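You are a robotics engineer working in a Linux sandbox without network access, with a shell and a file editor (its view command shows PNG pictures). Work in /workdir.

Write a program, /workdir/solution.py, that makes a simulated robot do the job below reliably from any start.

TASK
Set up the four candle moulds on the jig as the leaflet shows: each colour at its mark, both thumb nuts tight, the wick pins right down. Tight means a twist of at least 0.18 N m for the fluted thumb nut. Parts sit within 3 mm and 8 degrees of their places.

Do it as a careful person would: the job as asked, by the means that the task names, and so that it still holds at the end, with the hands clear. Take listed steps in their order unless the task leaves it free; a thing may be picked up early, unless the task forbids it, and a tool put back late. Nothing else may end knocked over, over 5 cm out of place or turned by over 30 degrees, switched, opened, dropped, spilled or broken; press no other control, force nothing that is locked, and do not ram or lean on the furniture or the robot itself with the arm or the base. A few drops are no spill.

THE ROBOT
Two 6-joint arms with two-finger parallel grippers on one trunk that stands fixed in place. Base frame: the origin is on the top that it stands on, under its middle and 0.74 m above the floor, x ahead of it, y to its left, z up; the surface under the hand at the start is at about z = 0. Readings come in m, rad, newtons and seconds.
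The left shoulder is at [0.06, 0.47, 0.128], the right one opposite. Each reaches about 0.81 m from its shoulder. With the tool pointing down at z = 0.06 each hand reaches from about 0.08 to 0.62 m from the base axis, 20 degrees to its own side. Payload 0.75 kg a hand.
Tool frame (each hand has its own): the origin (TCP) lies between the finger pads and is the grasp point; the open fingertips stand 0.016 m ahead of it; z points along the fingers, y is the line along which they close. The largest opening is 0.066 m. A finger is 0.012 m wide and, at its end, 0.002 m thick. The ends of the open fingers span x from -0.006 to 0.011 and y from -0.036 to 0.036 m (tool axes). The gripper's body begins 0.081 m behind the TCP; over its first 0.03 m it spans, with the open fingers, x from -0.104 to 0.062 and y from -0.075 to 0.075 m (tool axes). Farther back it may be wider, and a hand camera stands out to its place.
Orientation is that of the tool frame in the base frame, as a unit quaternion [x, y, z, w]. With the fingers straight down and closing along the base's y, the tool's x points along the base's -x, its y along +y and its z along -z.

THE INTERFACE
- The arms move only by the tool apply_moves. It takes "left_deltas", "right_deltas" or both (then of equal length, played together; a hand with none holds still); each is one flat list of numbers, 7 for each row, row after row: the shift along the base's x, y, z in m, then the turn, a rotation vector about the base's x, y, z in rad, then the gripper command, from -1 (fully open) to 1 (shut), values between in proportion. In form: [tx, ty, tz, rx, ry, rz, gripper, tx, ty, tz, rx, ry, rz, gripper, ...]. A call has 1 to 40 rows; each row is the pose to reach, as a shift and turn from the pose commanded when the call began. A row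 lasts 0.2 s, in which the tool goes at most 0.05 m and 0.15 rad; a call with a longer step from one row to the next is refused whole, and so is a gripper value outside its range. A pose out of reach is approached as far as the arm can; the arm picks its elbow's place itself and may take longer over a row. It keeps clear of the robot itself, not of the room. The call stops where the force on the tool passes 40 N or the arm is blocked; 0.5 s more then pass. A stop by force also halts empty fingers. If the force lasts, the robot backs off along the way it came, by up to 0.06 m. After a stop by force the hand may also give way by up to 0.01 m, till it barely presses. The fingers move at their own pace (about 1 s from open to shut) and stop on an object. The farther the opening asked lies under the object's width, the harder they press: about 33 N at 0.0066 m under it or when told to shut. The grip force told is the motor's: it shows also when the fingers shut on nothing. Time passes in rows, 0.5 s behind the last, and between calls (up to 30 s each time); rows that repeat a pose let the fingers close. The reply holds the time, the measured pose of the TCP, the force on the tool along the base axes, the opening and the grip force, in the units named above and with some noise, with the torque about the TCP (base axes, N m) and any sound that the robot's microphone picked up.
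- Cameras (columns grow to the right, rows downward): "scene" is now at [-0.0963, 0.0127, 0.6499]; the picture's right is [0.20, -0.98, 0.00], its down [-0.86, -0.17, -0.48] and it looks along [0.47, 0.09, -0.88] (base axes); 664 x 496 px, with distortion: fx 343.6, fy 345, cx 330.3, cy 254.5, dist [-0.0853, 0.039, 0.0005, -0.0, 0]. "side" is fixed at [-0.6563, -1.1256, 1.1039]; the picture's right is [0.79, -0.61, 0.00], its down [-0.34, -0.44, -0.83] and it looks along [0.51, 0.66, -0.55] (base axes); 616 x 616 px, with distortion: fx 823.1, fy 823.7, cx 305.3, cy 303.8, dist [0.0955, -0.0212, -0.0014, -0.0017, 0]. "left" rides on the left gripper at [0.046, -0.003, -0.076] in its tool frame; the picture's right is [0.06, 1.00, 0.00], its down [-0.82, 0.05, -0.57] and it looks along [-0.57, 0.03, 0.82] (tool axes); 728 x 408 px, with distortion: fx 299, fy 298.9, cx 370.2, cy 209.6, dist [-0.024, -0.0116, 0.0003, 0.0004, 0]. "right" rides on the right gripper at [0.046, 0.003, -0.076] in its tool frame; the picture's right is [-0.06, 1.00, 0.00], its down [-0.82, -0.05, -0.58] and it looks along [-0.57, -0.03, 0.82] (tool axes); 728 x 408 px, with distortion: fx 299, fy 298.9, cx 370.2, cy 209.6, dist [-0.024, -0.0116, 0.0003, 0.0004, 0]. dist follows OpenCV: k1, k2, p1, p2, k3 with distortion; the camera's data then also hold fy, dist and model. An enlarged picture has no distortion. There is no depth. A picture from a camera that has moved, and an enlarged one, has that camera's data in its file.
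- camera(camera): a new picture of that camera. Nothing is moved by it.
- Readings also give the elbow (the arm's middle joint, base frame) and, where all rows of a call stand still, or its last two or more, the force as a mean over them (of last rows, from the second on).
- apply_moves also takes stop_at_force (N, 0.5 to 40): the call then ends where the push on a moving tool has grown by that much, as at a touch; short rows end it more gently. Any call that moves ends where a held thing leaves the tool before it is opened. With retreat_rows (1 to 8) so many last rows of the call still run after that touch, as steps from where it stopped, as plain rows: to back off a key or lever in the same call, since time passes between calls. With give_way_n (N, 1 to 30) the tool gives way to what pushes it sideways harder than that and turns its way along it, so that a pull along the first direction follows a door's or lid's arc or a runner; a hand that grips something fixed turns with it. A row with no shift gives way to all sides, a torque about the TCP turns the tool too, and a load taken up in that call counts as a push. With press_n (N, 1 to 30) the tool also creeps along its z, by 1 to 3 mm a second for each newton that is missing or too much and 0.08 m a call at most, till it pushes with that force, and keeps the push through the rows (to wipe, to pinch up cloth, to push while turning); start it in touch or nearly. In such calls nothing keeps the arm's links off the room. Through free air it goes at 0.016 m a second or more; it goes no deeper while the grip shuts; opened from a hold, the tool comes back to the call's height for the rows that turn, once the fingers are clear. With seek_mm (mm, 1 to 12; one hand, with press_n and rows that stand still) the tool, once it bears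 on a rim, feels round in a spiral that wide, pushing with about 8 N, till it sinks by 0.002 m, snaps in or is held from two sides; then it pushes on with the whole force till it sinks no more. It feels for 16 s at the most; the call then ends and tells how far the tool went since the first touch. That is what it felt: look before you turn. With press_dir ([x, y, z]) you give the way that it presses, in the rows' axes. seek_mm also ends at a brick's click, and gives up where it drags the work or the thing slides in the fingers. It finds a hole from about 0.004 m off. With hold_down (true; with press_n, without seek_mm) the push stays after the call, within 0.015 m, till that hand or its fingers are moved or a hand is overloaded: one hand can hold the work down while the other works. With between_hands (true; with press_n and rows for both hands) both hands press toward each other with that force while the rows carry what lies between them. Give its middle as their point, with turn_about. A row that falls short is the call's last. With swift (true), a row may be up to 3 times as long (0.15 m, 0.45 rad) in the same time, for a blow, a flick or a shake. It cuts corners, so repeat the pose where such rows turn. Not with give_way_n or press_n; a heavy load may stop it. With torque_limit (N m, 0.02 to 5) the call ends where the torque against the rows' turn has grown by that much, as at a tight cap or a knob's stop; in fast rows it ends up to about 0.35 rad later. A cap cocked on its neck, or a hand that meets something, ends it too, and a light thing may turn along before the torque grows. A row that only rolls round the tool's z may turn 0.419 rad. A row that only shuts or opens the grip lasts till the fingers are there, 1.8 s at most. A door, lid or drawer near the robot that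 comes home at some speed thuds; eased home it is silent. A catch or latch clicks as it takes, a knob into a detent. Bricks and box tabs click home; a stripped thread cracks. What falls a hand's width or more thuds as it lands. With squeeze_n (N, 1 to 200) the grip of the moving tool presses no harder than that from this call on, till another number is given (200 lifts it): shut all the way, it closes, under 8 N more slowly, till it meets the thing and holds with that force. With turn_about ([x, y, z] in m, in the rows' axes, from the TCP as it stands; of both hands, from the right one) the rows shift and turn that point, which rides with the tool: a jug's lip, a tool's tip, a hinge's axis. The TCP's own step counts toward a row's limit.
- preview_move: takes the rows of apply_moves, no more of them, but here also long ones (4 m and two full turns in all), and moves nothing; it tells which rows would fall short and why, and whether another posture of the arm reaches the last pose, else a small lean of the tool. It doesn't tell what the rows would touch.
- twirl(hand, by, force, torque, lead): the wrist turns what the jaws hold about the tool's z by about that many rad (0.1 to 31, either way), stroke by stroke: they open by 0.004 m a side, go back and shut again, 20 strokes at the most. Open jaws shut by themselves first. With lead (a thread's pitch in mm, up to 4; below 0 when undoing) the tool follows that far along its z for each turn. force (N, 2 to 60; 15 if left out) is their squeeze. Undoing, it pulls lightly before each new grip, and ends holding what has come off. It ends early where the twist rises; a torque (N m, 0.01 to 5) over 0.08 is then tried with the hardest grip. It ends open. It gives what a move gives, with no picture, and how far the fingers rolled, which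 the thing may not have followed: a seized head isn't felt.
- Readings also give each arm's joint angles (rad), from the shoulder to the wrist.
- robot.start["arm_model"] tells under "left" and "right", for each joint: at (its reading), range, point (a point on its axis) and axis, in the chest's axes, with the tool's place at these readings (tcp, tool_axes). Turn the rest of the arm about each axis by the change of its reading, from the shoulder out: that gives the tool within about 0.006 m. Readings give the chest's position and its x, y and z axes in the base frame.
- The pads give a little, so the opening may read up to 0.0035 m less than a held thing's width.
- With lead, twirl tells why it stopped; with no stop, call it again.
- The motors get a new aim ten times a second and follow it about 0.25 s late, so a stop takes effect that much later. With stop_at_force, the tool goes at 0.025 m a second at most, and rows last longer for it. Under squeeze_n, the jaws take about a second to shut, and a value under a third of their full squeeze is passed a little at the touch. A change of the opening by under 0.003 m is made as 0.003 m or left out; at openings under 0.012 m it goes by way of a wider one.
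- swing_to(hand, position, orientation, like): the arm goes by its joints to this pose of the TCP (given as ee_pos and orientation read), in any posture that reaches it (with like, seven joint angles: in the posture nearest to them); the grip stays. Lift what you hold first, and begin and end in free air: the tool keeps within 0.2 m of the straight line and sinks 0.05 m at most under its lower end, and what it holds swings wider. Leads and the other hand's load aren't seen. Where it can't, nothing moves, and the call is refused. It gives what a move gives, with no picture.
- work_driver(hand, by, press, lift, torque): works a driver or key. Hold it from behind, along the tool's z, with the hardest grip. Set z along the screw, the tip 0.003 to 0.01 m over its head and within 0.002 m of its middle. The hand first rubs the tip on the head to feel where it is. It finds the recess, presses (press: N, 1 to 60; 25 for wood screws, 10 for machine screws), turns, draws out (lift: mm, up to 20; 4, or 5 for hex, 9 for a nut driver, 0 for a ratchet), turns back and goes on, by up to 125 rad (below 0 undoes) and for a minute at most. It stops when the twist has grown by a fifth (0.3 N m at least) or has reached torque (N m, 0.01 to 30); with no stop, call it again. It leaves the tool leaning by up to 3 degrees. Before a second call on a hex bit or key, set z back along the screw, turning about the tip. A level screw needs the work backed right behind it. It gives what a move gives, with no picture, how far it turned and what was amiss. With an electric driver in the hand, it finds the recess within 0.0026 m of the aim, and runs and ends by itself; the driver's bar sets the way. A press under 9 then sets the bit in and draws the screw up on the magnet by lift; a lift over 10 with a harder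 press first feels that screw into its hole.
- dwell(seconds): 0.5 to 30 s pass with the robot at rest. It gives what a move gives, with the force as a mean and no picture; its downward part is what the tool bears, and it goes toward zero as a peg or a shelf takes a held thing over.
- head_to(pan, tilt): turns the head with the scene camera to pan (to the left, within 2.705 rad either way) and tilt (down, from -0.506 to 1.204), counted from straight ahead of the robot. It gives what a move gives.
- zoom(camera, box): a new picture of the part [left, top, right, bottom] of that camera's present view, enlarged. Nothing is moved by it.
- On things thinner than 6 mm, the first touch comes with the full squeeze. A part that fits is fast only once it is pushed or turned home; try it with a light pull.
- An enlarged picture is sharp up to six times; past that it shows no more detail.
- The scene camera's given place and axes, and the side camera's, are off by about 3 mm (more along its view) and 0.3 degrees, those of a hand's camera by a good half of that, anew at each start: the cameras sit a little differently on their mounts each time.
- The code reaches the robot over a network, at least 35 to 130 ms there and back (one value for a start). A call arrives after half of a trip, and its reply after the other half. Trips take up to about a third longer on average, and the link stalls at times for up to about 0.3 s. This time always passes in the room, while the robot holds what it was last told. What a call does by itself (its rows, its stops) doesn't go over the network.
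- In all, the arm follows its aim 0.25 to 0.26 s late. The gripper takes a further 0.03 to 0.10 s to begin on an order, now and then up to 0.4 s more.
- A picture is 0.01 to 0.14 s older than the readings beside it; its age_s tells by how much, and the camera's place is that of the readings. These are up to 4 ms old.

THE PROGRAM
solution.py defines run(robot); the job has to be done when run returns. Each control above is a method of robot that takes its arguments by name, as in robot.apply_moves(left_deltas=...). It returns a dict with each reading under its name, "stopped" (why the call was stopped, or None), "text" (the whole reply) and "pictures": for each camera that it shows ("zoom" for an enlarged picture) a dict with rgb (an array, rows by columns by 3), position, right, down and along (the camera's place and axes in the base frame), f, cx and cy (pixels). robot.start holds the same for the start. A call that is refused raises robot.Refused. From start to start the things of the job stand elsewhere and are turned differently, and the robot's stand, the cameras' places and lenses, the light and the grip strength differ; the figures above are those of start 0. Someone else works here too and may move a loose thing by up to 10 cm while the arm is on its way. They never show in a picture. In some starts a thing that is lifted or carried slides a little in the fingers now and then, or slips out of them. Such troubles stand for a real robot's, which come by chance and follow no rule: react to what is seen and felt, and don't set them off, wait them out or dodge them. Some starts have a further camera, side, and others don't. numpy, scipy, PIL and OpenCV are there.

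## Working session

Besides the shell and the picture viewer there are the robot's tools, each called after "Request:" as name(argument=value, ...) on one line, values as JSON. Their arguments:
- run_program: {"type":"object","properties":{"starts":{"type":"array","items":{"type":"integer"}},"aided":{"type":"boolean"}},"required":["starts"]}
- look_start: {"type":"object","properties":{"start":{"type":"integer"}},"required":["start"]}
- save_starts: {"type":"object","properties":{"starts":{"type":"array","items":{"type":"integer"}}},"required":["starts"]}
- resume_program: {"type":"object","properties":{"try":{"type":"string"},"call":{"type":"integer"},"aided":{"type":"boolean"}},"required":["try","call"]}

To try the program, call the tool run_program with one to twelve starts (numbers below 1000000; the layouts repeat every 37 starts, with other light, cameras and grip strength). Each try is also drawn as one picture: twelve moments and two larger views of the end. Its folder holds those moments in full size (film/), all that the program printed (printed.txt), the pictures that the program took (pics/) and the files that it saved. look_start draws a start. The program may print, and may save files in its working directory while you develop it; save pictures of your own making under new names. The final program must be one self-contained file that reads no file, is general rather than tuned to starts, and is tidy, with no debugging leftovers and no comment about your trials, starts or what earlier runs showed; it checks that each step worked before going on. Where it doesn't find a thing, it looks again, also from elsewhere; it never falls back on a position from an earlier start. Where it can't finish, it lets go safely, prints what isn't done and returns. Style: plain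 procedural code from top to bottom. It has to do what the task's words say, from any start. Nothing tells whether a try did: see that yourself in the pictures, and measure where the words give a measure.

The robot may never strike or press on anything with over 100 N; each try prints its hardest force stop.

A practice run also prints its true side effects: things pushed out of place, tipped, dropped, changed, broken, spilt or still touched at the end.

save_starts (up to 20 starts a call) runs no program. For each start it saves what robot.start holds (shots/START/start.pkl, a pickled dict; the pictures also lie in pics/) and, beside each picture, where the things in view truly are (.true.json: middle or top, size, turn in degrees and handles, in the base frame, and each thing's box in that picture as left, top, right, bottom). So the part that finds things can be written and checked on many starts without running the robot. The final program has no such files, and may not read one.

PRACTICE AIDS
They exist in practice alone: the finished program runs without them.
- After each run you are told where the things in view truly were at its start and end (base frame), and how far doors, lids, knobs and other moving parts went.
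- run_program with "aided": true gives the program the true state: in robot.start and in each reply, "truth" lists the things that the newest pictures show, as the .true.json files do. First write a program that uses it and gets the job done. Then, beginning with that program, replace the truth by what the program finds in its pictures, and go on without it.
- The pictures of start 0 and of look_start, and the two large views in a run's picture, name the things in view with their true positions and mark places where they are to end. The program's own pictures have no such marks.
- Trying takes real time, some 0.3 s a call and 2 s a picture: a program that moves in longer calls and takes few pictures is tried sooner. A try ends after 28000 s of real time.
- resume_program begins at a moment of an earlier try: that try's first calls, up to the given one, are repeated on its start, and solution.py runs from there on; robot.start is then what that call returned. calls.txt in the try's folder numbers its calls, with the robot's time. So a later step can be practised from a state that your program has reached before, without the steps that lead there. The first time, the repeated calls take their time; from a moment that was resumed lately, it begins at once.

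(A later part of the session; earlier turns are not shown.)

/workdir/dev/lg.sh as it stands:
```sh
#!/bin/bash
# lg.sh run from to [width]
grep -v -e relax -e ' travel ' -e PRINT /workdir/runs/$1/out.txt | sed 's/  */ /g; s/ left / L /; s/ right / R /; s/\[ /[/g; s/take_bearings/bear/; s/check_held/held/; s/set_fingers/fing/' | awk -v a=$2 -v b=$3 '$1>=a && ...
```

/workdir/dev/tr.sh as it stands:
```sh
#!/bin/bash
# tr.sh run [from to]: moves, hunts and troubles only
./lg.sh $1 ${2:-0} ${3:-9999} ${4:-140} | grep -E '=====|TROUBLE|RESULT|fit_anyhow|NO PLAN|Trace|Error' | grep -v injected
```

```bash
cd /workdir/dev; bash tr.sh 020_start1 380 1432 170; echo; bash lg.sh 020_start1 410 436 190
```

```text
381 541 ===== purple cap -> purple cap R 1.40 tilt 8.0 cant 0.0 head 86.1 58.8 at [489.7 -129.8 0. ] to [286.3 -132.2 87. ]
406 570 ===== pink cap -> pink cap R 6.78 tilt 32.0 cant 0.0 head 30.0 59.7 at [494.4 -21.1 0. ] to [286.1 123.7 87. ]
434 598 TROUBLE Trouble('the pink cap does not sit in its place')
464 617 fit_anyhow pink cap 0.38 point [718.2 -544.2 5. ] [749.9 -560.8 8.3 ] lean 167.3 low -4.1
473 638 fit_anyhow pink cap 0.17 point [258.4 101.7 17. ] [267.1 119.1 22.7] lean 73.5 low -1.9
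488 680 fit_anyhow pink cap 0.38 point [298.1 -111.6 80. ] [289.7 -123.9 55.2] lean 118.0 low 32.8
497 701 fit_anyhow pink cap 0.08 point [24.9 -68.7 116. ] [33.3 -85.1 114.2] lean 139.6 low 96.8
526 770 fit_anyhow pink cap 0.70 point [315.6 137.0 17. ] [287.5 132.3 21.8] lean 90.0 low -2.4
526 770 ===== pink cap -> pink cap L 14.79 tilt 58.0 cant 0.0 head -83.4 59.7 at [288.8 120.8 40.2] to [286.1 123.7 87. ]
531 783 TROUBLE Trouble('the pink cap is not where it was')
562 804 fit_anyhow pink cap 0.33 point [718.2 -544.2 5. ] [698.8 -548.7 41.1] lean 142.4 low 24.6
571 824 fit_anyhow pink cap 0.34 point [258.4 101.7 17. ] [280.0 118.5 19.4] lean 88.2 low -4.9
584 858 fit_anyhow pink cap 0.08 point [299.2 -110.2 80. ] [286.2 -131.7 101.0] lean 6.3 low 87.4
594 881 fit_anyhow pink cap 0.24 point [26.7 -64.9 116. ] [-13.6 -21.3 54.5] lean 144.9 low 38.8
610 924 fit_anyhow pink cap 0.53 point [300.3 -109.8 83. ] [289.6 -127.1 43.4] lean 109.0 low 19.8
620 948 fit_anyhow pink cap 0.49 point [318.6 137.0 17. ] [298.6 134.4 23.1] lean 100.4 low -1.0
636 986 fit_anyhow pink cap 0.85 point [290.5 132.8 104. ] [286.6 124.5 99.8] lean 0.3 low 88.0
650 1006 ===== bar -> L bar left 1.49 tilt -8.0 cant 0.0 head 83.0 32.0 at [391.5 22.9 0. ] to [286.1 78.7 101. ]
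675 1040 ===== bar -> R bar right 3.97 tilt -16.0 cant 0.0 head -87.6 32.0 at [438.9 -2.9 0. ] to [286.3 -87.2 101. ]
715 1088 ===== nut -> R nut right 0.27 tilt -0.0 cant 0.0 head 100.2 40.8 at [469.9 -192.7 0. ] to [286.3 -87.2 111. ]
763 1147 TROUBLE Trouble('the R arm was stopped: stopped in row 16 (right hand): the force on the tool passed its limit at 45 N (the readings are from after the stop); th
814 1203 fit_anyhow bar 0.67 point [310.5 -3.2 20. ] [343.6 16.8 67.1] lean 82.8 low 54.2
814 1203 TROUBLE Trouble('no hand gets at a bar')
849 1253 fit_anyhow yellow cap 0.61 point [251.3 -64.5 110. ] [270.0 -46.6 102.8] lean 12.0 low 87.4
870 1284 fit_anyhow purple cap 0.87 point [464.3 -211.3 14. ] [465.5 -213.5 13.1] lean 0.4 low 1.2
870 1284 ===== yellow cap -> yellow cap R 2.60 tilt 4.8 cant -11.6 head 121.8 57.8 at [272.3 -45.9 91.4] to [286.2 -42.2 87. ]
881 1310 TROUBLE Trouble('the R arm was stopped: stopped in row 4 (right hand): the held thing L the tool; the commanded pose is now the measured one')
921 1346 fit_anyhow yellow cap 0.61 point [249.9 -63.9 116. ] [265.7 -47.5 108.3] lean 11.0 low 93.5
921 1346 ===== yellow cap -> yellow cap R 1.69 tilt -3.0 cant -0.3 head -16.2 64.8 at [263.5 -46.9 96.9] to [286.2 -42.2 87. ]
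932 1372 TROUBLE Trouble('the R arm was stopped: stopped in row 1 (right hand): the held thing L the tool; the commanded pose is now the measured one')
971 1410 fit_anyhow yellow cap 0.68 point [209.8 -30.8 14. ] [209.4 -30.3 12.2 ] lean 151.2 low -0.9
971 1410 ===== purple cap -> purple cap R 1.19 tilt -8.0 cant 0.0 head 80.0 58.8 at [465.5 -213.5 0. ] to [286.3 -132.2 87. ]
998 1459 ===== yellow cap -> table R 38.83 tilt -25.7 cant 13.9 head -72.1 52.8 at [206.0 -25.9 23.3] to [167.3 -37.6 21.8]
1040 1519 fit_anyhow yellow cap 0.89 point [162.0 -49.0 8. ] [160.6 -48.4 12.3] lean 0.2 low 0.5
1040 1519 ===== yellow cap -> yellow cap R 0.71 tilt -0.0 cant 0.0 head 104.2 57.8 at [160.6 -48.4 0. ] to [286.2 -42.2 87. ]
1109 1615 fit_anyhow bar 0.54 point [309.4 -3.2 17. ] [327.7 -5.4 16.6] lean 83.7 low -1.7
1142 1716 fit_anyhow bar 0.63 point [240.0 -99.8 26. ] [298.7 -84.6 22. ] lean 0.4 low 16.5
1142 1716 ===== bar -> table R 24.33 tilt -30.6 cant 16.0 head 21.6 27.0 at [298.7 -84.6 16. ] to [145. 45. 0.]
1145 1740 ===== bar -> table R 41.05 tilt -31.0 cant 15.9 head 21.5 27.0 at [287.9 -86.8 17.4] to [145. 45. 0.]
1169 1769 ===== bar -> R bar right 0.24 tilt -0.0 cant 0.0 head 120.0 32.0 at [141.9 43.0 -0. ] to [286.3 -87.2 101. ]
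1225 1824 fit_anyhow nut 0.88 point [370.3 -116.1 17. ] [360.2 -115.2 9.7] lean 1.6 low 1.5
1225 1824 ===== nut -> L nut left 0.43 tilt -0.0 cant 0.0 head 46.3 40.8 at [52.3 74.6 0. ] to [286.1 78.7 111. ]
1231 1842 TROUBLE Trouble('the nut is not where it was')
1245 1852 ===== nut -> L nut left 0.79 tilt -8.0 cant 0.0 head 16.1 40.8 at [52.4 74.5 0. ] to [286.1 78.7 111. ]
1432 2100 tighten_nut raised TimeoutError('dev limit')

410 575 measure R pink cap 0.87/1 arm [-0.0 -0.1 -0.9 -0.0 0.0 -0.0] part [494.3 -21.2 0.6] -60.0 0.1
411 577 glide R moved [9.47 5.5 -22.1] off [-0.1 -1.5 -3.1 -0.5 0.4 -0.3] F [-10.0, -10.0, 1.7] w 59.2
412 578 glide R moved [-2.98 -1.4 8.8] off [1.4 -0.2 -2.8 0.1 0.0 0.0] F [12.2, 13.2, -4.2] w 59.2
413 579 glide R moved [1.78 1.6 -6.9] off [-1.3 -1.2 -1.2 -0.1 0.3 0.2 ] F [-11.4, -12.4, 0.8] w 59.2
414 580 glide R moved [-2.53 -2.2 7.5] off [0.7 -0.8 -2.1 -0.2 0.2 0.0] F [11.4, 11.9, -4.7] w 59.2
415 580 glide R moved [3.07 3.9 -8.4] off [-0.7 0.4 -2.1 0.0 -0.1 0.1] F [-10.7, -12.9, 1.2] w 59.2
416 581 glide R moved [-4.04 -2.2 8.9 ] off [-0.2 0.8 -1.7 -0.1 0.1 0.0] F [11.0, 12.5, -3.7] w 59.2
417 582 glide R moved [5.69 0.7 -6.6] off [0.8 -1.0 0.1 -0.2 0.0 0. ] F [-11.2, -11.5, 2.0] w 59.2
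419 584 fing R 0.00 w 46.5 N 18.2 moved [0.5 -0.1 0.4 0.0 -0.0 -0.2]
421 585 fit_held 1 True 0.77/1 [-0.1 -0.1 -0.6 -0.0 -0.2 0.0]
421 585 held R 0.77/1 change [-0.1 -0.1 -0.6 -0.0 -0.2 0.0] foot [7.3 -0.1 21.8] axis [-30.0 -0.1 -48.7]
423 590 fit_held 1 True 0.74/1 [-0.1 0.1 0.4 -0.2 0.1 0.1]
423 590 held R 0.74/1 change [-0.1 0.1 0.4 -0.2 0.1 0.1] foot [7.2 -0.0 22.2] axis [-30.1 -0.3 -48.7]
423 590 bear R 0.97 [-0.5 -0.1 -0.2 -0.0 0.0 0.0]
423 590 look_ahead pink cap held off [-2.22 0.1 77.0 -0.2 0.3 0. ]
424 591 bring_over 4.17 tool [284.5 118.8 109.4] tilt 31.6 head 75.1 q [1.1 0.6 1.0 0.1 0.9 -0.1]
425 591 fit_held 1 True 0.79/1 [0.0 -0.0 -0.0 0.1 -0.0 -0.0]
425 591 held R 0.79/1 change [0.0 -0.0 -0.0 0.1 -0.0 -0.0] foot [7.3 -0.0 22.1] axis [-30.1 -0.2 -48.7]
425 591 bear R 0.62 [0.5 0.3 0.5 0.1 -0.0 -0.0]
425 591 look_ahead pink cap held off [2.21 -1.9 20.0 -0.1 -0.2 -0. ]
426 592 glide R moved [-0.41 0.8 -4.4] off [1.7 -1.0 -0.4 0.0 0.0 -0.1] F [2.1, 2.5, 5.1] w 46.5
427 592 fit_held 1 True 0.76/1 [0.0 0. -0.0 -0.0 -0.0 0.0]
427 592 held R 0.76/1 change [0.0 0. -0.0 -0.0 -0.0 0.0] foot [7.3 -0.0 22.0] axis [-30.0 -0.2 -48.7]
427 592 bear R 0.66 [-0.0 -0.4 -0.2 -0.0 0. 0.1 ]
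427 592 look_ahead pink cap held off [1.58 -1.5 15.3 0.0 0.1 -0. ]
428 594 glide R moved [-0.84 1.9 -13.7] off [0.7 0.3 3.6 0.4 -0.1 0.1] F [2.6, 3.4, 8.3] w 46.5
428 594 enter True
429 595 glide R moved [0.41 1.2 -0.4 ] off [1.1 1.6 7.2 0.9 -0.2 -0.1] F [0.3, -0.9, 9.1] w 46.5
430 595 fit_held 1 True 0.79/1 [-0.0 0.0 0.0 0.0 1.6 -0.0]
430 595 held R 0.79/1 change [-0.0 0.0 0.0 0.0 1.6 -0.0] foot [7.2 -0.0 22.1] axis [-31.4 -0.2 -47.9 ]
430 595 bear R 0.70 [-0.3 -0.1 -0.1 0.0 -0.0 0.0]
430 595 look_ahead pink cap held off [0.96 1.9 1.1 -0.5 0.0 -0. ]
430 595 push_home True
432 597 fing R 59.50 w 59.5 N 0.0 moved [0.0 -0.1 0.1 -0.0 -0.0 0.0]
434 598 bear R 0.64 [-0.1 -1.0 -1.0 -0.1 -0.0 -0.0]
434 598 measure R pink cap 0.81/1 arm [0.0 0.1 -0.2 -0. 0.0 0.0] part [286.5 123.5 89.9] -15.0 0.3
434 598 sits False
434 598 TROUBLE Trouble('the pink cap does not sit in its place')
```

```bash
cd /workdir/dev; bash tr.sh 020_start15 480 1432 170; echo; bash lg.sh 020_start15 505 522 190
```

```text
507 680 ===== nut -> R nut right 0.20 tilt -0.0 cant 0.0 head 54.8 40.8 at [468.6 -185.2 0. ] to [290.4 -90.0 111. ]
518 696 TROUBLE Trouble('the R arm was stopped: stopped in row 5 (right hand): the held thing L the tool; the commanded pose is now the measured one')
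553 720 fit_anyhow nut 0.85 point [521.4 -204.1 8. ] [521.9 -204.0 11.4] lean 179.6 low 3.3
553 720 ===== nut -> R nut right 0.57 tilt -8.0 cant 0.0 head 42.1 40.8 at [374.0 -127.1 0. ] to [290.4 -90.0 111. ]
679 893 ===== nut -> table R 39.66 tilt -43.7 cant -0.2 head 145.4 40.8 at [521.9 -204.0 19.3] to [120.4 -50.4 13.2]
722 956 fit_anyhow nut 0.83 point [117.3 -36.8 11. ] [115.8 -39.4 14.0] lean 92.2 low -1.2
722 956 ===== nut -> table L 24.21 tilt -20.1 cant 4.9 head 135.3 40.8 at [121.2 -45.1 15.6] to [118.2 41.8 5.2]
770 1021 fit_anyhow nut 0.60 point [125.3 43.9 5. ] [126.2 42.5 7.5] lean 0.9 low -0.5
770 1021 ===== nut -> L nut left 0.11 tilt -0.0 cant 0.0 head -72.7 40.8 at [126.2 42.5 0. ] to [290.2 75.9 111. ]
775 1033 TROUBLE Trouble('the nut is not where it was')
807 1057 fit_anyhow nut 0.59 point [125.3 43.9 5. ] [126.3 40.9 5.4] lean 1.1 low -2.7
820 1095 fit_anyhow nut 0.44 point [417.6 -229.5 29. ] [425.9 -245.2 13.6] lean 63.7 low -0.6
834 1129 fit_anyhow nut 0.19 point [301.7 -21.5 101. ] [292.5 -35.8 97.6] lean 88.5 low 82.6
848 1162 fit_anyhow nut 0.27 point [309.6 -29.9 98. ] [296.2 -39.0 101.9] lean 57.4 low 88.1
861 1196 fit_anyhow nut 0.46 point [306.7 -63.5 101. ] [300.4 -51.7 90.7 ] lean 103.3 low 74.5
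872 1226 fit_anyhow nut 0.00 point [303.2 -66.7 101. ] [306.6 -82.1 107.9] lean 76.0 low 92.9
904 1259 fit_anyhow nut 0.93 point [279.4 -83.2 113. ] [289.3 -90.9 120.0] lean 1.1 low 111.8
904 1259 ===== nut -> L nut left 7.00 tilt 23.4 cant 1.0 head -62.1 40.8 at [289.4 -90.8 112.1] to [290.2 75.9 111. ]
914 1281 TROUBLE Trouble('the L arm was stopped: stopped in row 2 (left hand): the held thing left the tool; the commanded pose is now the measured one')
951 1310 fit_anyhow nut 0.68 point [125.3 43.9 5. ] [126.0 42.2 7.8] lean 3.6 low -0.6
951 1310 ===== nut -> L nut left 0.13 tilt -0.0 cant 0.0 head -103.1 40.8 at [126.0 42.2 0. ] to [290.2 75.9 111. ]
956 1322 TROUBLE Trouble('the nut is not where it was')
988 1346 fit_anyhow nut 0.56 point [125.3 43.9 5. ] [126.2 40.6 5.2] lean 1.5 low -3.0
1001 1385 fit_anyhow nut 0.54 point [420.0 -230.6 26. ] [432.9 -247.1 19.9] lean 94.1 low 4.6
1015 1420 fit_anyhow nut 0.16 point [300.4 -21.2 101. ] [291.5 -35.1 96.4] lean 166.7 low 85.4
1031 1467 fit_anyhow nut 0.43 point [310.1 -32.2 98. ] [304.5 -38.8 88.3] lean 153.9 low 74.9
1042 1496 fit_anyhow nut 0.45 point [307.8 -63.5 101. ] [300.1 -52.0 91.3] lean 104.7 low 74.9
1055 1531 fit_anyhow nut 0.21 point [304.0 -68.2 101. ] [292.2 -48.1 101.4 ] lean 147.6 low 86.9
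1077 1563 fit_anyhow nut 0.93 point [292.4 -78.0 140. ] [289.8 -90.8 120.1] lean 3.2 low 111.7
1077 1563 ===== nut -> L nut R 7.05 tilt -21.8 cant 2.4 head -0.7 40.8 at [290.1 -90.4 112.3 ] to [290.2 75.9 111. ]
1089 1585 TROUBLE Trouble('the R arm was stopped: stopped in row 2 (right hand): the held thing L the tool; the commanded pose is now the measured one')
1126 1612 fit_anyhow nut 0.61 point [125.3 43.9 5. ] [125.7 42.6 8.1] lean 4.1 low -0.4

507 680 survey missing []
507 680 ===== nut -> R nut right 0.20 tilt -0.0 cant 0.0 head 54.8 40.8 at [468.6 -185.2 0. ] to [290.4 -90.0 111. ]
510 688 measure R nut 0.77/1 arm [0.3 0.0 1.4 0. 0.0 0.0] part [468.6 -184.3 -0.1] -35.0 0.0
511 690 glide R moved [-2.65 0.2 -36.9] off [-0.7 -0.4 -0.9 0.1 0.2 -0.1] F [2.1, 0.9, 3.7] w 40.6
512 690 measure R nut 0.80/1 arm [0.0 0.1 -0.9 -0. 0.0 0. ] part [468.5 -184.7 -0.3] -35.2 0.0
513 691 glide R moved [0.63 -0.2 -17.5] off [-0. -0.1 -0.5 0.0 0.2 0.0] F [0.3, 0.3, 3.7] w 40.6
515 693 fing R 0.00 w 28.5 N 18.0 moved [-0.2 -0.6 -1.2 0.1 -0.1 -0.0]
517 694 fit_held 1 True 0.82/1 [0.1 -0.3 -0.3 0.9 -0.6 -0.1]
517 694 held R 0.82/1 change [0.1 -0.3 -0.3 0.9 -0.6 -0.1] foot [0.8 -0.3 16.9] axis [0.6 0.9 -57.2]
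518 696 bring_over raised Trouble('the R arm was stopped: stopped in row 5 (right hand): the held thing L the tool; the commanded pose is now the measured one')
518 696 TROUBLE Trouble('the R arm was stopped: stopped in row 5 (right hand): the held thing L the tool; the commanded pose is now the measured one')
519 696 held raised Trouble('the nut has slipped out of the fingers')
521 698 fing R 12.00 w 12.2 N 0.0 moved [0.7 0.3 2.6 0.2 -0.2 -0. ]
```

```bash
cd /workdir/dev; bash lg.sh 020_start1 715 780 190; cat ../src/k_hunt.py ../src/h_survey.py
```

```text
715 1088 survey missing []
715 1088 ===== nut -> R nut right 0.27 tilt -0.0 cant 0.0 head 100.2 40.8 at [469.9 -192.7 0. ] to [286.3 -87.2 111. ]
718 1099 measure R nut 0.69/1 arm [0.6 0.9 2.3 0.0 0.1 0.0] part [469.7 -193.5 1.1] 10.0 0.1
719 1101 glide R moved [1.9 2.5 -35.77] off [0.7 1.7 0.9 0.1 0.1 0.1] F [2.9, 0.9, 5.2] w 40.6
720 1101 measure R nut 0.79/1 arm [-0.0 -0.0 -0.1 -0.0 -0.0 0.0] part [470.1 -193.1 1.0] 8.7 0.1
721 1102 glide R moved [1.18 0.1 -19.7] off [1.4 1.3 -0.1 0.0 -0.1 0.1] F [3.1, 0.6, 5.1] w 40.6
722 1103 glide R moved [-1.44 -0.9 8.2] off [-0. 0.3 -1.9 0.0 0.0 0.1 ] F [-0.7, 0.3, -6.0] w 40.6
723 1104 glide R moved [-0.45 -0.3 -10.1 ] off [-0.4 0. -2.0 -0.0 0.1 -0.1] F [-3.5, -1.8, 3.9] w 40.6
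724 1105 glide R moved [0.38 0.0 10.7 ] off [-0.0 0.1 -1.3 0.0 -0.0 0.1] F [1.4, 0.0, -6.0] w 40.6
725 1106 glide R moved [-0.23 -0.0 -8.4] off [-0.2 0.0 0.1 -0.0 0.2 -0.2] F [0.8, 1.1, 5.0] w 40.6
727 1108 fing R 0.00 w 28.5 N 19.6 moved [1.0 0.6 1.3 0.1 -0.1 -0.0]
729 1108 fit_held 1 True 0.86/1 [-0.2 -0.1 -0.2 -0.1 -0.4 0.7]
729 1108 held R 0.86/1 change [-0.2 -0.1 -0.2 -0.1 -0.4 0.7] foot [1.9 -0.1 20.3] axis [0.4 -0.1 -57.3 ]
731 1113 fit_held 1 True 0.88/1 [-0.0 -0.0 0.0 0.2 -0.2 -0.0]
731 1113 held R 0.88/1 change [-0.0 -0.0 0.0 0.2 -0.2 -0.0] foot [1.8 -0.1 20.3] axis [0.6 0.0 -57.3 ]
731 1113 bear R 0.84 [-0.8 -0.4 -1.1 0.0 -0.2 -0.0]
731 1113 look_ahead R nut held off [1.66 -1.7 53.4 0.2 -0.4 0.1]
732 1114 bring_over 0.09 tool [286.1 -85.2 131.3 ] tilt -0.4 head 90.7 q [1.0 0.3 1.3 0.0 1.5 -0.5]
733 1114 fit_held 1 True 0.92/1 [-0.0 0.0 -0.0 0. -0.1 -0.0]
733 1114 held R 0.92/1 change [-0.0 0.0 -0.0 0. -0.1 -0.0] foot [1.8 -0.1 20.3] axis [0.7 0.0 -57.2]
733 1114 bear R 0.85 [0.2 0.1 1.0 0.0 -0.0 -0.0]
733 1114 look_ahead R nut held off [0.92 -0.9 38.6 0.0 0.0 -0.1]
734 1115 glide R moved [0.44 0.7 -9.6] off [1.3 -0.1 1.0 0.2 -0.0 -0.2] F [0.0, -1.3, 2.0] w 28.5
735 1115 fit_held 1 True 0.89/1 [-0. -0. 0. 0.0 -0.0 -0.0]
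735 1115 held R 0.89/1 change [-0. -0. 0. 0.0 -0.0 -0.0] foot [1.7 -0.1 20.3] axis [0.8 0.1 -57.2]
735 1115 bear R 0.86 [-0.2 -0.2 -0.2 -0.0 0.0 0.0]
735 1115 look_ahead R nut held off [1.15 -0.4 28.8 0.2 -0.1 -0.1]
736 1117 glide R moved [-1.93 2.4 -18.2 ] off [-0.8 1.9 0.6 0.2 0.1 0.1] F [2.0, 2.4, 10.9] w 28.6
736 1117 enter True
737 1118 glide R moved [0. -0.12 -0.0] off [-0.8 1.8 5.9 0.5 -0.1 0. ] F [5.8, 11.9, 11.9] w 28.5
738 1118 fit_held 1 True 0.86/12 [3.3 0.0 -4.6 -0.5 20.6 -0.1]
738 1118 held R 0.86/12 change [3.3 0.0 -4.6 -0.5 20.6 -0.1] foot [5.1 -0.1 15.7 ] axis [-19.4 -0.4 -53.9]
738 1118 bear R 0.89 [-0.1 -0.0 -0.7 -0.0 0.0 0.0]
738 1118 look_ahead R nut held off [-0.93 -1.3 14.5 -20.1 0.2 0.1]
738 1118 push_home False
739 1120 glide R moved [2.07 -3.8 24.2 ] off [1.2 0.5 0.8 -0.3 0.0 0.0] F [8.3, 12.1, 1.3] w 28.5
741 1122 fit_held 1 True 0.85/1 [0.1 -0.0 -0.1 0.0 0.3 -0.0]
741 1122 held R 0.85/1 change [0.1 -0.0 -0.1 0.0 0.3 -0.0] foot [5.3 -0.1 15.5] axis [-19.7 -0.3 -53.7]
741 1122 bear R 0.83 [-0.0 0.5 -0.2 0.1 -0.0 -0.0]
741 1122 look_ahead R nut held off [1.85 1.2 53.9 -0.5 -0.0 -0.1]
742 1124 bring_over 1.37 tool [286.0 -87.7 127.5] tilt 19.8 head 90.6 q [0.9 0.1 1.6 0.2 1.0 -0.7]
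743 1124 fit_held 1 True 0.82/1 [0.0 0.0 -0.1 -0.0 -0.2 -0.1]
743 1124 held R 0.82/1 change [0.0 0.0 -0.1 -0.0 -0.2 -0.1] foot [5.3 -0.0 15.3] axis [-19.5 -0.4 -53.8]
743 1124 bear R 0.84 [0.0 0.1 0.5 0.1 -0.0 0.0]
743 1124 look_ahead R nut held off [1.02 1.6 39.6 0.3 -0.1 0.2]
744 1125 glide R moved [0.34 -0.0 -11.0] off [1.3 1.4 0.6 -0.0 0.1 -0. ] F [0.8, 1.2, 4.6] w 28.5
745 1125 fit_held 1 True 0.88/1 [-0.0 0.0 -0.0 -0.0 -0.0 0.0]
745 1125 held R 0.88/1 change [-0.0 0.0 -0.0 -0.0 -0.0 0.0] foot [5.3 -0.0 15.3] axis [-19.4 -0.4 -53.9 ]
745 1125 bear R 0.85 [-0.0 -0.3 -0.5 -0.0 0.0 0.0]
745 1125 look_ahead R nut held off [1.22 1.1 28.0 -0.0 0.1 -0.0]
746 1127 glide R moved [0.02 2.3 -11.9 ] off [1.2 3.5 6.1 1.0 -0.1 -0.0] F [4.9, 5.5, 10.6] w 28.5
746 1127 enter False
747 1128 glide R moved [-0.81 -4. 19.7] off [0.4 -0.4 -1.0 -0.1 0.0 -0.0] F [0.3, 0.4, -6.9] w 28.3
748 1129 glide R moved [-0.58 0.4 -7.8] off [-0.9 -0. 0.0 -0.1 0.0 0.0] F [0.4, 0.9, 3.9] w 28.3
749 1129 fit_held 1 True 0.84/16 [1.7 0.2 -4.2 -1.0 19.3 1.1]
749 1129 held R 0.84/16 change [1.7 0.2 -4.2 -1.0 19.3 1.1] foot [7.0 0.1 11.0] axis [-36.1 -1.9 -44.3]
749 1129 bear R 0.86 [-0.0 -0.1 0.0 0.0 0.0 -0.0]
749 1129 look_ahead R nut held off [-0.38 -3.2 31.6 -19.4 1.3 -0.8]
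750 1132 glide R moved [0.01 -1.7 -18.1] off [-0.8 -0.5 3.1 0.2 -0.4 0.1] F [6.3, 5.2, 2.9] w 28.5
750 1132 enter True
751 1133 glide R moved [-0.42 0.4 -1.9 ] off [-0.4 -0.0 6.5 0.6 -0.3 0.3] F [-0.5, -3.3, 12.2] w 28.3
752 1133 fit_held 1 True 0.77/4 [1.4 0.0 -2.2 0.4 15.4 -0.1]
752 1133 held R 0.77/4 change [1.4 0.0 -2.2 0.4 15.4 -0.1] foot [8.4 0.2 8.8] axis [-46.7 -1.5 -33.1]
752 1133 bear R 0.81 [-0.2 -0.2 0.0 -0.2 -0.0 0.1]
752 1133 look_ahead R nut held off [-0.66 -2.7 12.1 -15.0 -1.0 -0.2]
752 1133 push_home False
753 1135 glide R moved [-0.01 -1.5 21.7] off [-0.9 -1.0 -2.9 -0.6 -0.0 0.2] F [8.3, 9.5, -2.9] w 28.3
755 1137 fit_held 1 True 0.86/1 [0.3 -0.0 -1.5 0.2 0.8 -0.0]
755 1137 held R 0.86/1 change [0.3 -0.0 -1.5 0.2 0.8 -0.0] foot [8.8 0.2 7.2] axis [-47.1 -1.3 -32.4]
755 1137 bear R 0.85 [-0.3 -0.2 0.1 0.1 0.1 -0.0]
755 1137 look_ahead R nut held off [-0.05 -1.5 57.8 -0.8 -0.1 -0.1]
756 1138 bring_over 9.27 tool [286.2 -89.5 123.0] tilt 54.6 head 93.2 q [0.7 0. 2.1 1.2 0.6 -1.7]
757 1138 fit_held 1 True 0.88/1 [0.1 0.0 -0.1 0. 0.0 0. ]
757 1138 held R 0.88/1 change [0.1 0.0 -0.1 0. 0.0 0. ] foot [8.9 0.2 7.0] axis [-47.2 -1.3 -32.3]
757 1138 bear R 0.83 [0.4 0.2 -0.1 -0.0 -0.0 -0. ]
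757 1138 look_ahead R nut held off [-0.24 -0.2 36.6 -0.1 -0.1 0.0]
758 1139 glide R moved [0.09 0.1 -9.1 ] off [0.6 -0.0 -0.4 -0.0 -0.1 0.0] F [1.4, 0.9, 4.0] w 28.3
759 1139 fit_held 1 True 0.89/1 [-0. 0.0 -0.0 -0.0 0.1 0.0]
759 1139 held R 0.89/1 change [-0. 0.0 -0.0 -0.0 0.1 0.0] foot [8.9 0.2 7.0] axis [-47.3 -1.4 -32.2]
759 1139 bear R 0.85 [-0.2 -0.1 -0.0 -0.0 -0.0 0. ]
759 1139 look_ahead R nut held off [-0.43 -0.2 27.4 -0.2 -0.0 0.0]
760 1141 glide R moved [0.13 2.3 -13.5] off [0.4 2.1 3.8 0.6 0.0 0. ] F [-0.4, 0.1, 7.3] w 28.6
760 1141 enter True
761 1142 glide R moved [-0.12 -0.1 -4.6] off [-0.4 2.0 4.5 0.5 -0.0 0.1] F [-0.2, -1.3, 8.1] w 28.3
762 1142 fit_held 1 True 0.65/31 [-0.3 0.4 -10.0 1.3 55.2 1.3 ]
762 1142 held R 0.65/31 change [-0.3 0.4 -10.0 1.3 55.2 1.3 ] foot [8.6 0.7 -3.0] axis [-53.4 -2.5 20.4]
762 1142 bear R 0.79 [-0.0 -0.1 -0.0 -0.0 -0.0 0.0]
762 1142 look_ahead R nut held off [-0.91 -6.0 15.0 -54.6 -0.9 -3.0]
762 1142 push_home False
763 1147 glide raised Trouble('the R arm was stopped: stopped in row 16 (right hand): the force on the tool passed its limit at 45 N (the readings are from after the stop); the commanded pos
763 1147 TROUBLE Trouble('the R arm was stopped: stopped in row 16 (right hand): the force on the tool passed its limit at 45 N (the readings are from after the stop); the commanded pose is 
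764 1147 fit_held 1 False 0.27/31 [0. 0. 0. 0. 0. 0.]
764 1147 held R 0.27/31 change [0. 0. 0. 0. 0. 0.] foot [8.6 0.7 -3.0] axis [-53.4 -2.5 20.4]
766 1149 regain_command R True [0.87 -0.4 1.1 0.0 -0.1 -0.1]
767 1151 bring_over raised Trouble('the R arm was stopped: stopped in row 6 (right hand): the force on the tool passed its limit at 41 N (the readings are from after the stop); the commanded
768 1151 fit_held 1 False 0.50/31 [0. 0. 0. 0. 0. 0.]
768 1151 held R 0.50/31 change [0. 0. 0. 0. 0. 0.] foot [8.6 0.7 -3.0] axis [-53.4 -2.5 20.4]
770 1153 regain_command R True [0.39 0.1 -0.3 -0.1 -0.0 -0.0]
771 1155 bring_over raised Trouble('the R arm was stopped: stopped in row 8 (right hand): the force on the tool passed its limit at 40 N (the readings are from after the stop); the commanded
772 1155 fit_held 1 False 0.28/31 [0. 0. 0. 0. 0. 0.]
772 1155 held R 0.28/31 change [0. 0. 0. 0. 0. 0.] foot [8.6 0.7 -3.0] axis [-53.4 -2.5 20.4]
774 1158 regain_command R True [0.38 -0.3 0.1 0.0 0.0 -0.0]
775 1161 bring_over raised Trouble('the R arm was stopped: stopped in row 11 (right hand): the arm was blocked (hand on something outside); the commanded pose is now the measured one')
777 1162 fing R 40.10 w 40.0 N 0.0 moved [2.0 0.8 0.3 -0.0 0.4 -0.8]
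780 1165 regain_command R True [-0.19 -0.0 -0.2 -0.1 0.0 0.0]
# ---------------------------------------------------------------- the hunt for a part that may lie anyhow

SEARCH_STEPS = {"seal": (15, 20, 15), "tube": (15, 10, 20), "cap": (15, 20, 20), "bar": (22.5, 30, 8), "nut": (15, 20, 30), "pin": (15, 5, 30)}
LOOKOUT_Z = 0.19


def marks_model():
    model = new_model()
    for y in STATION_Y.values():
        add_solid(model, 4, (7, 18), PLATE_TOP - 2, PLATE_TOP + 2, (-38.1, y))
    return model


def lookalike_bodies(part):
    """The known things that could be taken for a part by their colour."""
    akin = [other for other in parts if not other["seat"] or (other["colour"] or other["kind"]) == (part["colour"] or part["kind"])]
    return [body_of(other) for other in akin if other["pose"] is not None] + [(marks_model(), cell["jig"])]


def look_down_on(point, eyes, also=()):
    """Takes a picture of a point with a hand's camera, past other things and from another side than the eyes have it."""
    bodies, best = near(all_bodies(), point, 0.15), (HOPELESS, None, None)
    sights = np.array([*point + np.array([[0, 0, 6], [18, 0, 6], [-18, 0, 6], [0, 18, 6], [0, -18, 6]]) * MM, *also])
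    for hand, heading, tilt in itertools.product(HANDS, np.arange(0, 360, 30) * DEG, np.array([0, 16, 32, -16, -32]) * DEG):
        R = attitude(heading, tilt)
        eye, ray = R @ arms[hand]["eye"][:3, 3], R @ rot_y(-22 * DEG)[:, 2]
        height = raised(make_pose([0, 0, 0], R), LOOKOUT_Z)[2, 3] + eye[2]
        tool = make_pose(point + ray * (height - point[2]) / ray[2] - eye, R)
        cost = strain(hand, tool, 0) + length(roomy(tool)[:3, 3] - tool[:3, 3]) / MM + 5 * length(tool[:3, 3] - tool_pose(hand)[:3, 3])
        cost += sum(10 * ramp(ray @ (point - other) / length(point - other), np.cos(45 * DEG), 1) for other in eyes)
        if cost < best[0]:
            local = carry(inverse(tool @ arms[hand]["eye"]), sights)
            seen = unhidden(tool[:3, 3] + eye, sights, bodies + [(hand_model(66), tool)]) & (local[:, 1] > -0.6 * local[:, 2])
            best = min(best, (cost + 15 * np.mean(~seen), hand, tool), key=lambda way: way[0])
    _, hand, tool = best
    if hand is None:
        return None
    take_turn(hand)
    arms[hand]["opening"] = FULL_OPEN
    travel(hand, tool, LOOKOUT_Z)
    view = dict(snap(hand), hand=hand)
    take_bearings(hand, view, fixed_bodies(), loose_bodies())
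    return view


def without_fingers(view, hand):
    """A picture of a hand's camera with the fingers painted over in the table's colour."""
    fingers = cv2.GaussianBlur(cv2.dilate(covered(view, [hand_body(hand)], 4), np.ones((11, 11))), (0, 0), 3)[..., None]
    return dict(view, rgb=np.float32(view["rgb"] * (1 - fingers) + fingers * (np.exp(view["wood"]) - 12)), cache={})


def all_turns(part):
    """All the ways that a part can be turned, in steps that the fitting bridges."""
    lean_step, yaw_step, spin_step = np.array(SEARCH_STEPS[part["kind"]]) * DEG
    spins = turned_stances(np.eye(4), period_of(part), spin_step)
    return [stance @ spin for lean in np.arange(0, (91 if part["kind"] in REVERSIBLE else 181) * DEG, lean_step)
            for stance in turned_stances(make_pose([0, 0, 0], rot_y(lean)), 2 * np.pi, yaw_step / max(np.sin(lean), 1e-3)) for spin in spins]


def crossing(eyes, points):
    """Where the rays from the eyes through the points come nearest to each other."""
    across = [1.001 * np.eye(3) - np.outer(p - eye, p - eye) / length(p - eye) ** 2 for eye, p in zip(eyes, points)]
    return np.linalg.solve(sum(across), sum(A @ p for A, p in zip(across, points)))


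def scope_of(part):
    """The middle of a part's colour, how far the part extends from there, and how far off that middle may be guessed."""
    heart = np.array([0, 0, PINCH_Z["pin"] if part["kind"] == "pin" else HEIGHT[part["kind"]] / 2]) * MM
    slack = {"bar": 45, "tube": 30, "seal": 24, "cap": 22}.get(part["kind"], 16) * MM
    return heart, length(part["model"]["points"] - heart).max(), slack


def fit_anyhow(part, views, point):
    """The pose that fits the pictures best for a part that has the middle of its colour near a point, and how well it does."""
    model, hue, others = part["model"], part["hue"], near(all_bodies(), point, 0.15)
    heart, extent, slack = scope_of(part)
    grain, guesses, best = np.clip(extent / 60, 0.7 * MM, 1.1 * MM), [], (-np.inf, 0, None)
    patches = [patch_of(view, point, extent + slack + 6 * grain, grain) for view in views]
    for turn in all_turns(part):
        pose = shifted(turn, point - carry(turn, heart))
        slid = [slid_onto(patch, hue, model, pose, point[2], int(slack / grain)) for patch in patches]
        middle = crossing([view["pose"][:3, 3] for view in views], [carry(fit, heart) for _, fit in slid])
        pose = shifted(pose, middle - point)
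        guesses.append((sum(score for score, _ in slid) - ramp(lowest_of(part, pose), -8 * MM, -20 * MM), pose))
    patches = [patch_of(view, point, extent + slack, grain / 2) for view in views]
    for _, pose in sorted(guesses, key=lambda guess: -guess[0])[:24]:
        pose = fit_edges(patches, [(model, pose)], [4 * MM] * 3 + [10 * DEG] * 3, others, carry(pose, heart), (10, 8, 6, 4, 3, 3))[0] @ pose
        fits = [fit_edges([patch], [(model, pose)], [1.5 * MM] * 3 + [DEG] * 3, others, carry(pose, heart), (4, 2, 2)) for patch in patches]
        colour = np.mean([max(colour_match(patch, hue, model, fit[0] @ pose, others), 0) for patch, fit in zip(patches, fits)]) ** 0.5
        score = sum(evidence(patch, (model, fit[0] @ pose), others) for patch, fit in zip(patches, fits)) * colour
        if lowest_of(part, pose) > -5 * MM:
            best = max(best, (score, np.mean([fit[1] for fit in fits]) * min(colour / 0.38, 1), pose), key=lambda fit: fit[0])
    return best[1:]


def laid(part, pose):
    """A fitted pose the right way up, and put onto the floor where it all but lies there."""
    pose = flipped(part, pose) if part["kind"] in REVERSIBLE and pose[2, 2] < 0 else pose
    middle = middle_of(part["model"], pose)
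    floor = np.r_[middle[:2], floor_at(middle)]
    if lean_of(pose) < 4 * DEG and abs(pose[2, 3] - floor[2]) < 3 * MM:
        return make_pose(floor, rot_z(yaw_of(pose)))
    return resting(part, pose, floor) if lowest_of(part, pose) - floor[2] < 2.5 * MM else pose


def examine(part, eye, point):
    """Finds where on the ray from an eye to a point a part's colour is, and looks there from two sides; tells the pose if it is the part."""
    ray = point + np.outer(np.arange(0, 0.15, 3 * MM), (eye - point) / (eye - point)[2])
    ray = ray[unhidden(eye, ray, all_bodies()) | (ray[:, 2] > 0.14)]
    point, strength, views = ray[0], -0.1 * ray[:, 2], []
    radius = sum(scope_of(part)[1:])
    for attempt in range(4):
        view = look_down_on(point, [eye] + [view["pose"][:3, 3] for view in views], () if attempt else ray[::5])
        if view is None:
            break
        blur = 0.3 * SPAN[part["kind"]] * view["f"][0] / length(point - view["pose"][:3, 3])
        colour = cv2.GaussianBlur(colour_map(view, part["hue"]) * (1 - covered(view, lookalike_bodies(part), 4)), (0, 0), blur)
        strength = strength + sample(colour, project(view, ray)[None])[0] * in_frame(view, project(view, ray)) * (1 - ray[:, 2])
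        aim, point = point, ray[strength.argmax()]
        if length(point - aim) > 0.025:
            views = []
            continue
        views.append(without_fingers(close_up(view["hand"], view, point, radius), view["hand"]))
        if len(views) == 2:
            score, pose = fit_anyhow(part, views, point)
            return laid(part, pose) if score > 0.6 and not is_taken(part, pose, 0.12) else None
    return None


def outlooks(part):
    """Views in which to look for a part: the head's, a hand's of where it was last and of the jig's far side, the head's to both sides."""
    last = [] if part["last seen"] is None else [part["last seen"] * [1, 1, 0]]
    ahead = np.arctan2(cell["jig"][1, 3], 0.75)
    for where in [ahead, *last, *carry(cell["jig"], [[0.08, 0.1, 0], [0.08, -0.1, 0], [0.19, -0.3, 0]]), ahead + 0.9, ahead - 0.9]:
        for hand in () if np.ndim(where) else HANDS:
            park(hand)
        view = look_down_on(where, [cell["plain"]["pose"][:3, 3]]) if np.ndim(where) else look_round(where, 1.0)
        if view is not None:
            yield view


def find_anyhow(part):
    """Examines the patches of a part's colour that no known thing accounts for, until one is the part."""
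    examined = []
    for view in outlooks(part):
        for point in likely_places(view, colour_map(view, part["hue"]), SPAN[part["kind"]], cell["jig"][:3, 3], TABLE_REACH,
                                   5 * MM, 2, lookalike_bodies(part)):
            if len(examined) < 7 and all(length(point - other) > 0.025 for other in examined):
                examined.append(point)
                pose = examine(part, view["pose"][:3, 3], point)
                if pose is not None:
                    return pose
    raise Trouble(f"the {part['name']} is not to be found")


def hunt(part):
    """Finds a part that is missing. If it is on its place it stays there; a nut is screwed on, and a seal is pressed once more."""
    part["hunts"] += 1
    part["pose"], part["mishaps"] = find_anyhow(part), 1
    for place in places:
        off = gap(part["pose"], like(part, place["pose"], part["pose"]))
        if place["part"] is None and (place["kind"], place["colour"]) == (part["kind"], part["colour"]) and length(off[:2]) < 3 * MM:
            threaded = off[2] < (MOUTH_Z[part["kind"]] - SEAT_Z[part["kind"]]) * MM and length(off[3:]) < 12 * DEG
            if abs(off[2]) < 2 * MM and length(off[3:]) < 5 * DEG and part["kind"] != "nut":
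                count_as_seated(part, place)
            elif threaded and (part["kind"] == "nut" or part["kind"] == "seal" and part["hunts"] % 2):
                part["mishaps"] = 2
                settle(HANDS[int(place["pose"][1, 3] < 0)], part, place)


# ---------------------------------------------------------------- the survey of the table

SURE, LIKELY = 0.55, 0.42
TABLE_REACH = 0.72

parts = []
places = []


def rack_model():
    model = new_model()
    add_prism(model, 4, (12, 85), 0, RACK_TOP)
    return model


RACK = rack_model()


def head_view(picture):
    view = make_view(picture)
    view["pose"] = view["read"] @ cell.get("head error", np.eye(4))
    return view


def panorama():
    """The head camera's whole view in three times the detail, put together from nine enlarged pictures."""
    plain = cell["plain"] = head_view(cell["robot"].camera(camera="scene")["pictures"]["scene"])
    height, width = plain["rgb"].shape[:2]
    f, size = 3 * plain["f"][0], (3 * width, 3 * height)
    total, weight = np.zeros(size[::-1] + (3,), np.float32), np.full(size[::-1], 1e-6, np.float32)
    for left in np.linspace(0, 0.64 * width, 3):
        for top in np.linspace(0, 0.64 * height, 3):
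            box = [int(left), int(top), int(left + 0.36 * width), int(top + 0.36 * height)]
            tile = head_view(cell["robot"].zoom(camera="scene", box=box)["pictures"]["zoom"])
            scale = f / tile["f"][0]
            warp = np.c_[np.eye(2) * scale, 3 * plain["centre"] - scale * tile["centre"]]
            rows, columns = (np.minimum(np.arange(n), np.arange(n)[::-1]) for n in tile["rgb"].shape[:2])
            fade = cv2.warpAffine(np.minimum.outer(rows, columns).astype(np.float32), warp, size)
            total += cv2.warpAffine(tile["rgb"], warp, size, borderMode=cv2.BORDER_REPLICATE) * fade[..., None]
            weight += fade
    return dict(plain, rgb=total / weight[..., None], f=np.array([f, f]), centre=3 * plain["centre"], dist=np.zeros(5), cache={})


def find_jig(view):
    """Finds the jig, and from its standing level on the table how far the head camera is off."""
    stances = [make_pose([0, 0, 0], rot_z(yaw)) for yaw in np.arange(-24, 25, 6) * DEG]
    found = spot(view, "jig", "steel", JIG, stances, np.array([0.28, 0.0]), 0.4, loose=(4 * MM, 0.4 * DEG), count=8)
    if not found or found[0][0] < SURE:
        return False
    seen, along = found[0][1], view["pose"][:3, 2]
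    cell["jig"] = make_pose(seen[:3, 3] - along * seen[2, 3] / along[2], rot_z(yaw_of(seen)))
    view["pose"] = cell["plain"]["pose"] = cell["jig"] @ inverse(seen) @ view["pose"]
    cell["head error"] = inverse(view["read"]) @ view["pose"]
    cell["big things"] = big_things(view, cell["jig"][0, 3] + 0.12)
    return True


def list_the_work():
    """The parts, and their places in the order of the leaflet."""
    for kind in SEAT_Z:
        spots = [(None, y) for y in STUD_Y] if kind in ("bar", "nut") else STATION_Y.items()
        for colour, y in spots:
            part = new_part(kind, None if kind == "pin" else colour)
            name = f"{colour} {kind}" if colour else f"{'left' if y > 0 else 'right'} {kind}"
            pose = cell["jig"] @ make_pose([0, y * MM, SEAT_Z[kind] * MM], rot_z(90 * DEG))
            parts.append(part)
            places.append({"kind": kind, "colour": part["colour"], "name": name, "y": y, "pose": pose, "part": None})


def body_of(part):
    return part["model"], part["pose"]


def lose(part):
    """Forgets where a part is, but not where it was last."""
    if part["seat"]:
        part["seat"]["part"] = None
    if part["pose"] is not None:
        part["last seen"] = middle_of(*body_of(part))
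    part["seat"] = part["pose"] = None


def fixed_bodies():
    """The jig and what is seated on it."""
    return [(JIG, cell["jig"])] + [body_of(part) for part in parts if part["seat"]]


def loose_parts():
    held = [arm["holds"] for arm in arms.values()]
    return [part for part in parts if not part["seat"] and not any(part is other for other in held)]


def loose_bodies():
    """The rack and the parts that are known to lie about."""
    rack = [(RACK, cell["rack"])] if "rack" in cell else []
    return rack + [body_of(part) for part in loose_parts() if part["pose"] is not None]


def all_bodies(but=None):
    return [body for body in fixed_bodies() + loose_bodies() if but is None or body[1] is not but["pose"]]


def near(bodies, point, radius):
    return [(model, pose) for model, pose in bodies if length((middle_of(model, pose) - point)[:2]) < radius + radius_of(model)]


def is_taken(part, pose, share=0.35):
    """Whether another part is already known to be there, within a share of their sizes."""
    middle = middle_of(part["model"], pose)
    return any(length(middle_of(*body_of(other)) - middle) < share * (SPAN[part["kind"]] + SPAN[other["kind"]])
               for other in parts if other is not part and other["pose"] is not None and not other["seat"])


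def levelled(part, pose, stance):
    """A pose that was fitted, put back on the stance's height and lean."""
    turned = make_pose([0, 0, 0], rot_z(yaw_of(pose @ inverse(stance)))) @ stance
    return shifted(turned, (middle_of(part["model"], pose) - middle_of(part["model"], turned)) * [1, 1, 0])


def sightings(view, part, others, odd):
    """Where on the table a part may be, as (score, pose); odd says whether it may also have fallen over."""
    kinds = [upright_stances(part)] + ([lying_stances(part)] if odd and part["kind"] == "tube" else [])
    return [(score, levelled(part, pose, stances[0])) for stances in kinds
            for score, pose in spot_part(view, part, stances, cell["jig"][:3, 3], TABLE_REACH, others)]


def recognise(view, wanted):
    """Gives each wanted part the place that matches it best: first the plain cases, then those half hidden or fallen."""
    for least, odd in ((SURE, False), (LIKELY, True)):
        missing, bodies = [part for part in wanted if part["pose"] is None], all_bodies()
        found = {part["name"]: part for part in missing}
        found = {name: sightings(view, part, bodies, odd) for name, part in found.items()}
        for score, pose, part in sorted([(*fit, part) for part in missing for fit in found[part["name"]]], key=lambda fit: -fit[0]):
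            if score > least and part["pose"] is None and not is_taken(part, pose):
                part["pose"] = pose


def is_there(view, part, pose, slack, least):
    """Whether a part is seen at about a pose; nothing where it would be too well hidden to tell."""
    body, middle = (part["model"], pose), middle_of(part["model"], pose)
    others = near(all_bodies(part), middle, 0.12)
    if len(edges_in_view(view, [body], others)[0]) < max(0.3 * len(edges_in_view(view, [body])[0]), 20):
        return None
    motion, share, _ = fit_edges([view], [body], [slack, slack, 0.5 * MM, 0.3 * DEG, 0.3 * DEG, 2 * DEG], others, middle, (5, 3, 2, 2))
    colour = max(colour_match(view, part["hue"], part["model"], motion @ pose, others), 0)
    return bool(share * colour ** 0.5 > least and length(carry(motion, middle) - middle) < 3 * slack)


def pins_in(rack):
    return [rack @ make_pose([0, y * RACK_PITCH * MM, PIN_FOOT * MM]) for y in (-1.5, -0.5, 0.5, 1.5)]


def find_rack(view):
    """The rack is under a row of evenly spaced black heads."""
    pin, best = part_model("pin"), (0.5, None)
    heads = likely_places(view, colour_map(view, "black"), SPAN["pin"], cell["jig"][:3, 3], TABLE_REACH, (PIN_FOOT + 100) * MM, 40)
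    for a, b in itertools.combinations(heads * [1, 1, 0], 2):
        for share in (-0.5, 0.5, 1.5) if abs(length(b - a) - RACK_PITCH * MM) < 7 * MM else ():
            rack = make_pose(a + share * (b - a), rot_z(np.arctan2(a[0] - b[0], b[1] - a[1])))
            motion, fitted, _ = fit_edges([view], [(RACK, rack)] + [(pin, pose) for pose in pins_in(rack)],
                                          [4 * MM, 4 * MM, 0.2 * MM, 0.1 * DEG, 0.1 * DEG, 4 * DEG], reaches=(12, 8, 4, 3, 2))
            best = max(best, (fitted, motion @ rack), key=lambda fit: fit[0])
    if best[1] is not None:
        cell["rack"] = make_pose(best[1][:3, 3] * [1, 1, 0], rot_z(yaw_of(best[1])))


def find_pins(view, wanted):
    """Gives the wanted pins those holes of the rack that are seen to have one."""
    if "rack" not in cell:
        find_rack(view)
    for pose in pins_in(cell["rack"]) if "rack" in cell else ():
        if wanted and not is_taken(wanted[0], pose) and is_there(view, wanted[0], pose, 2.5 * MM, 0.25):
            wanted.pop(0)["pose"] = pose


def look_round(pan, tilt):
    """Turns the head and takes in its whole view, placed by the jig where that is in sight."""
    take_readings(cell["robot"].head_to(pan=float(pan), tilt=float(tilt)))
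    view = panorama()
    if "jig" in cell:
        motion, share, _ = fit_edges([view], fixed_bodies(), [2 * MM] * 3 + [0.2 * DEG] * 3, (), view["pose"][:3, 3], (8, 5, 3, 2))
        view["pose"] = inverse(motion) @ view["pose"] if share > 0.5 else view["pose"]
    return view


def check_seats(view):
    """A seated part that has nothing on it may have been knocked off."""
    filled = [place for place in places if place["part"]]
    for index, place in enumerate(filled):
        bare = not any(abs(other["y"] - place["y"]) < 50 for other in filled[index + 1:])
        if bare and is_there(view, place["part"], place["part"]["pose"], 1.2 * MM, 0.2) is False:
            place["part"]["mishaps"] = 2
            lose(place["part"])


def survey():
    """With both hands out of the way, finds the jig and the loose parts from the head camera.

    A part that has had two mishaps may lie anyhow, and is left to the hunt.
    """
    for hand in HANDS:
        park(hand)
    for pan in (np.arctan2(cell["jig"][1, 3], 0.75),) if "jig" in cell else (0.05, 0.5, -0.4):
        view = look_round(pan, 1.0)
        if "jig" in cell or find_jig(view):
            break
    else:
        raise Trouble("the jig is not to be found")
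    if not places:
        list_the_work()
    check_seats(view)
    for part in loose_parts():
        if part["pose"] is not None and (part["mishaps"] > 1 or is_there(view, part, part["pose"], 2.5 * MM, 0.3) is False):
            lose(part)
    wanted = [part for part in loose_parts() if part["pose"] is None and part["mishaps"] < 2]
    find_pins(view, [part for part in wanted if part["kind"] == "pin"])
    recognise(view, [part for part in wanted if part["kind"] != "pin"])
```

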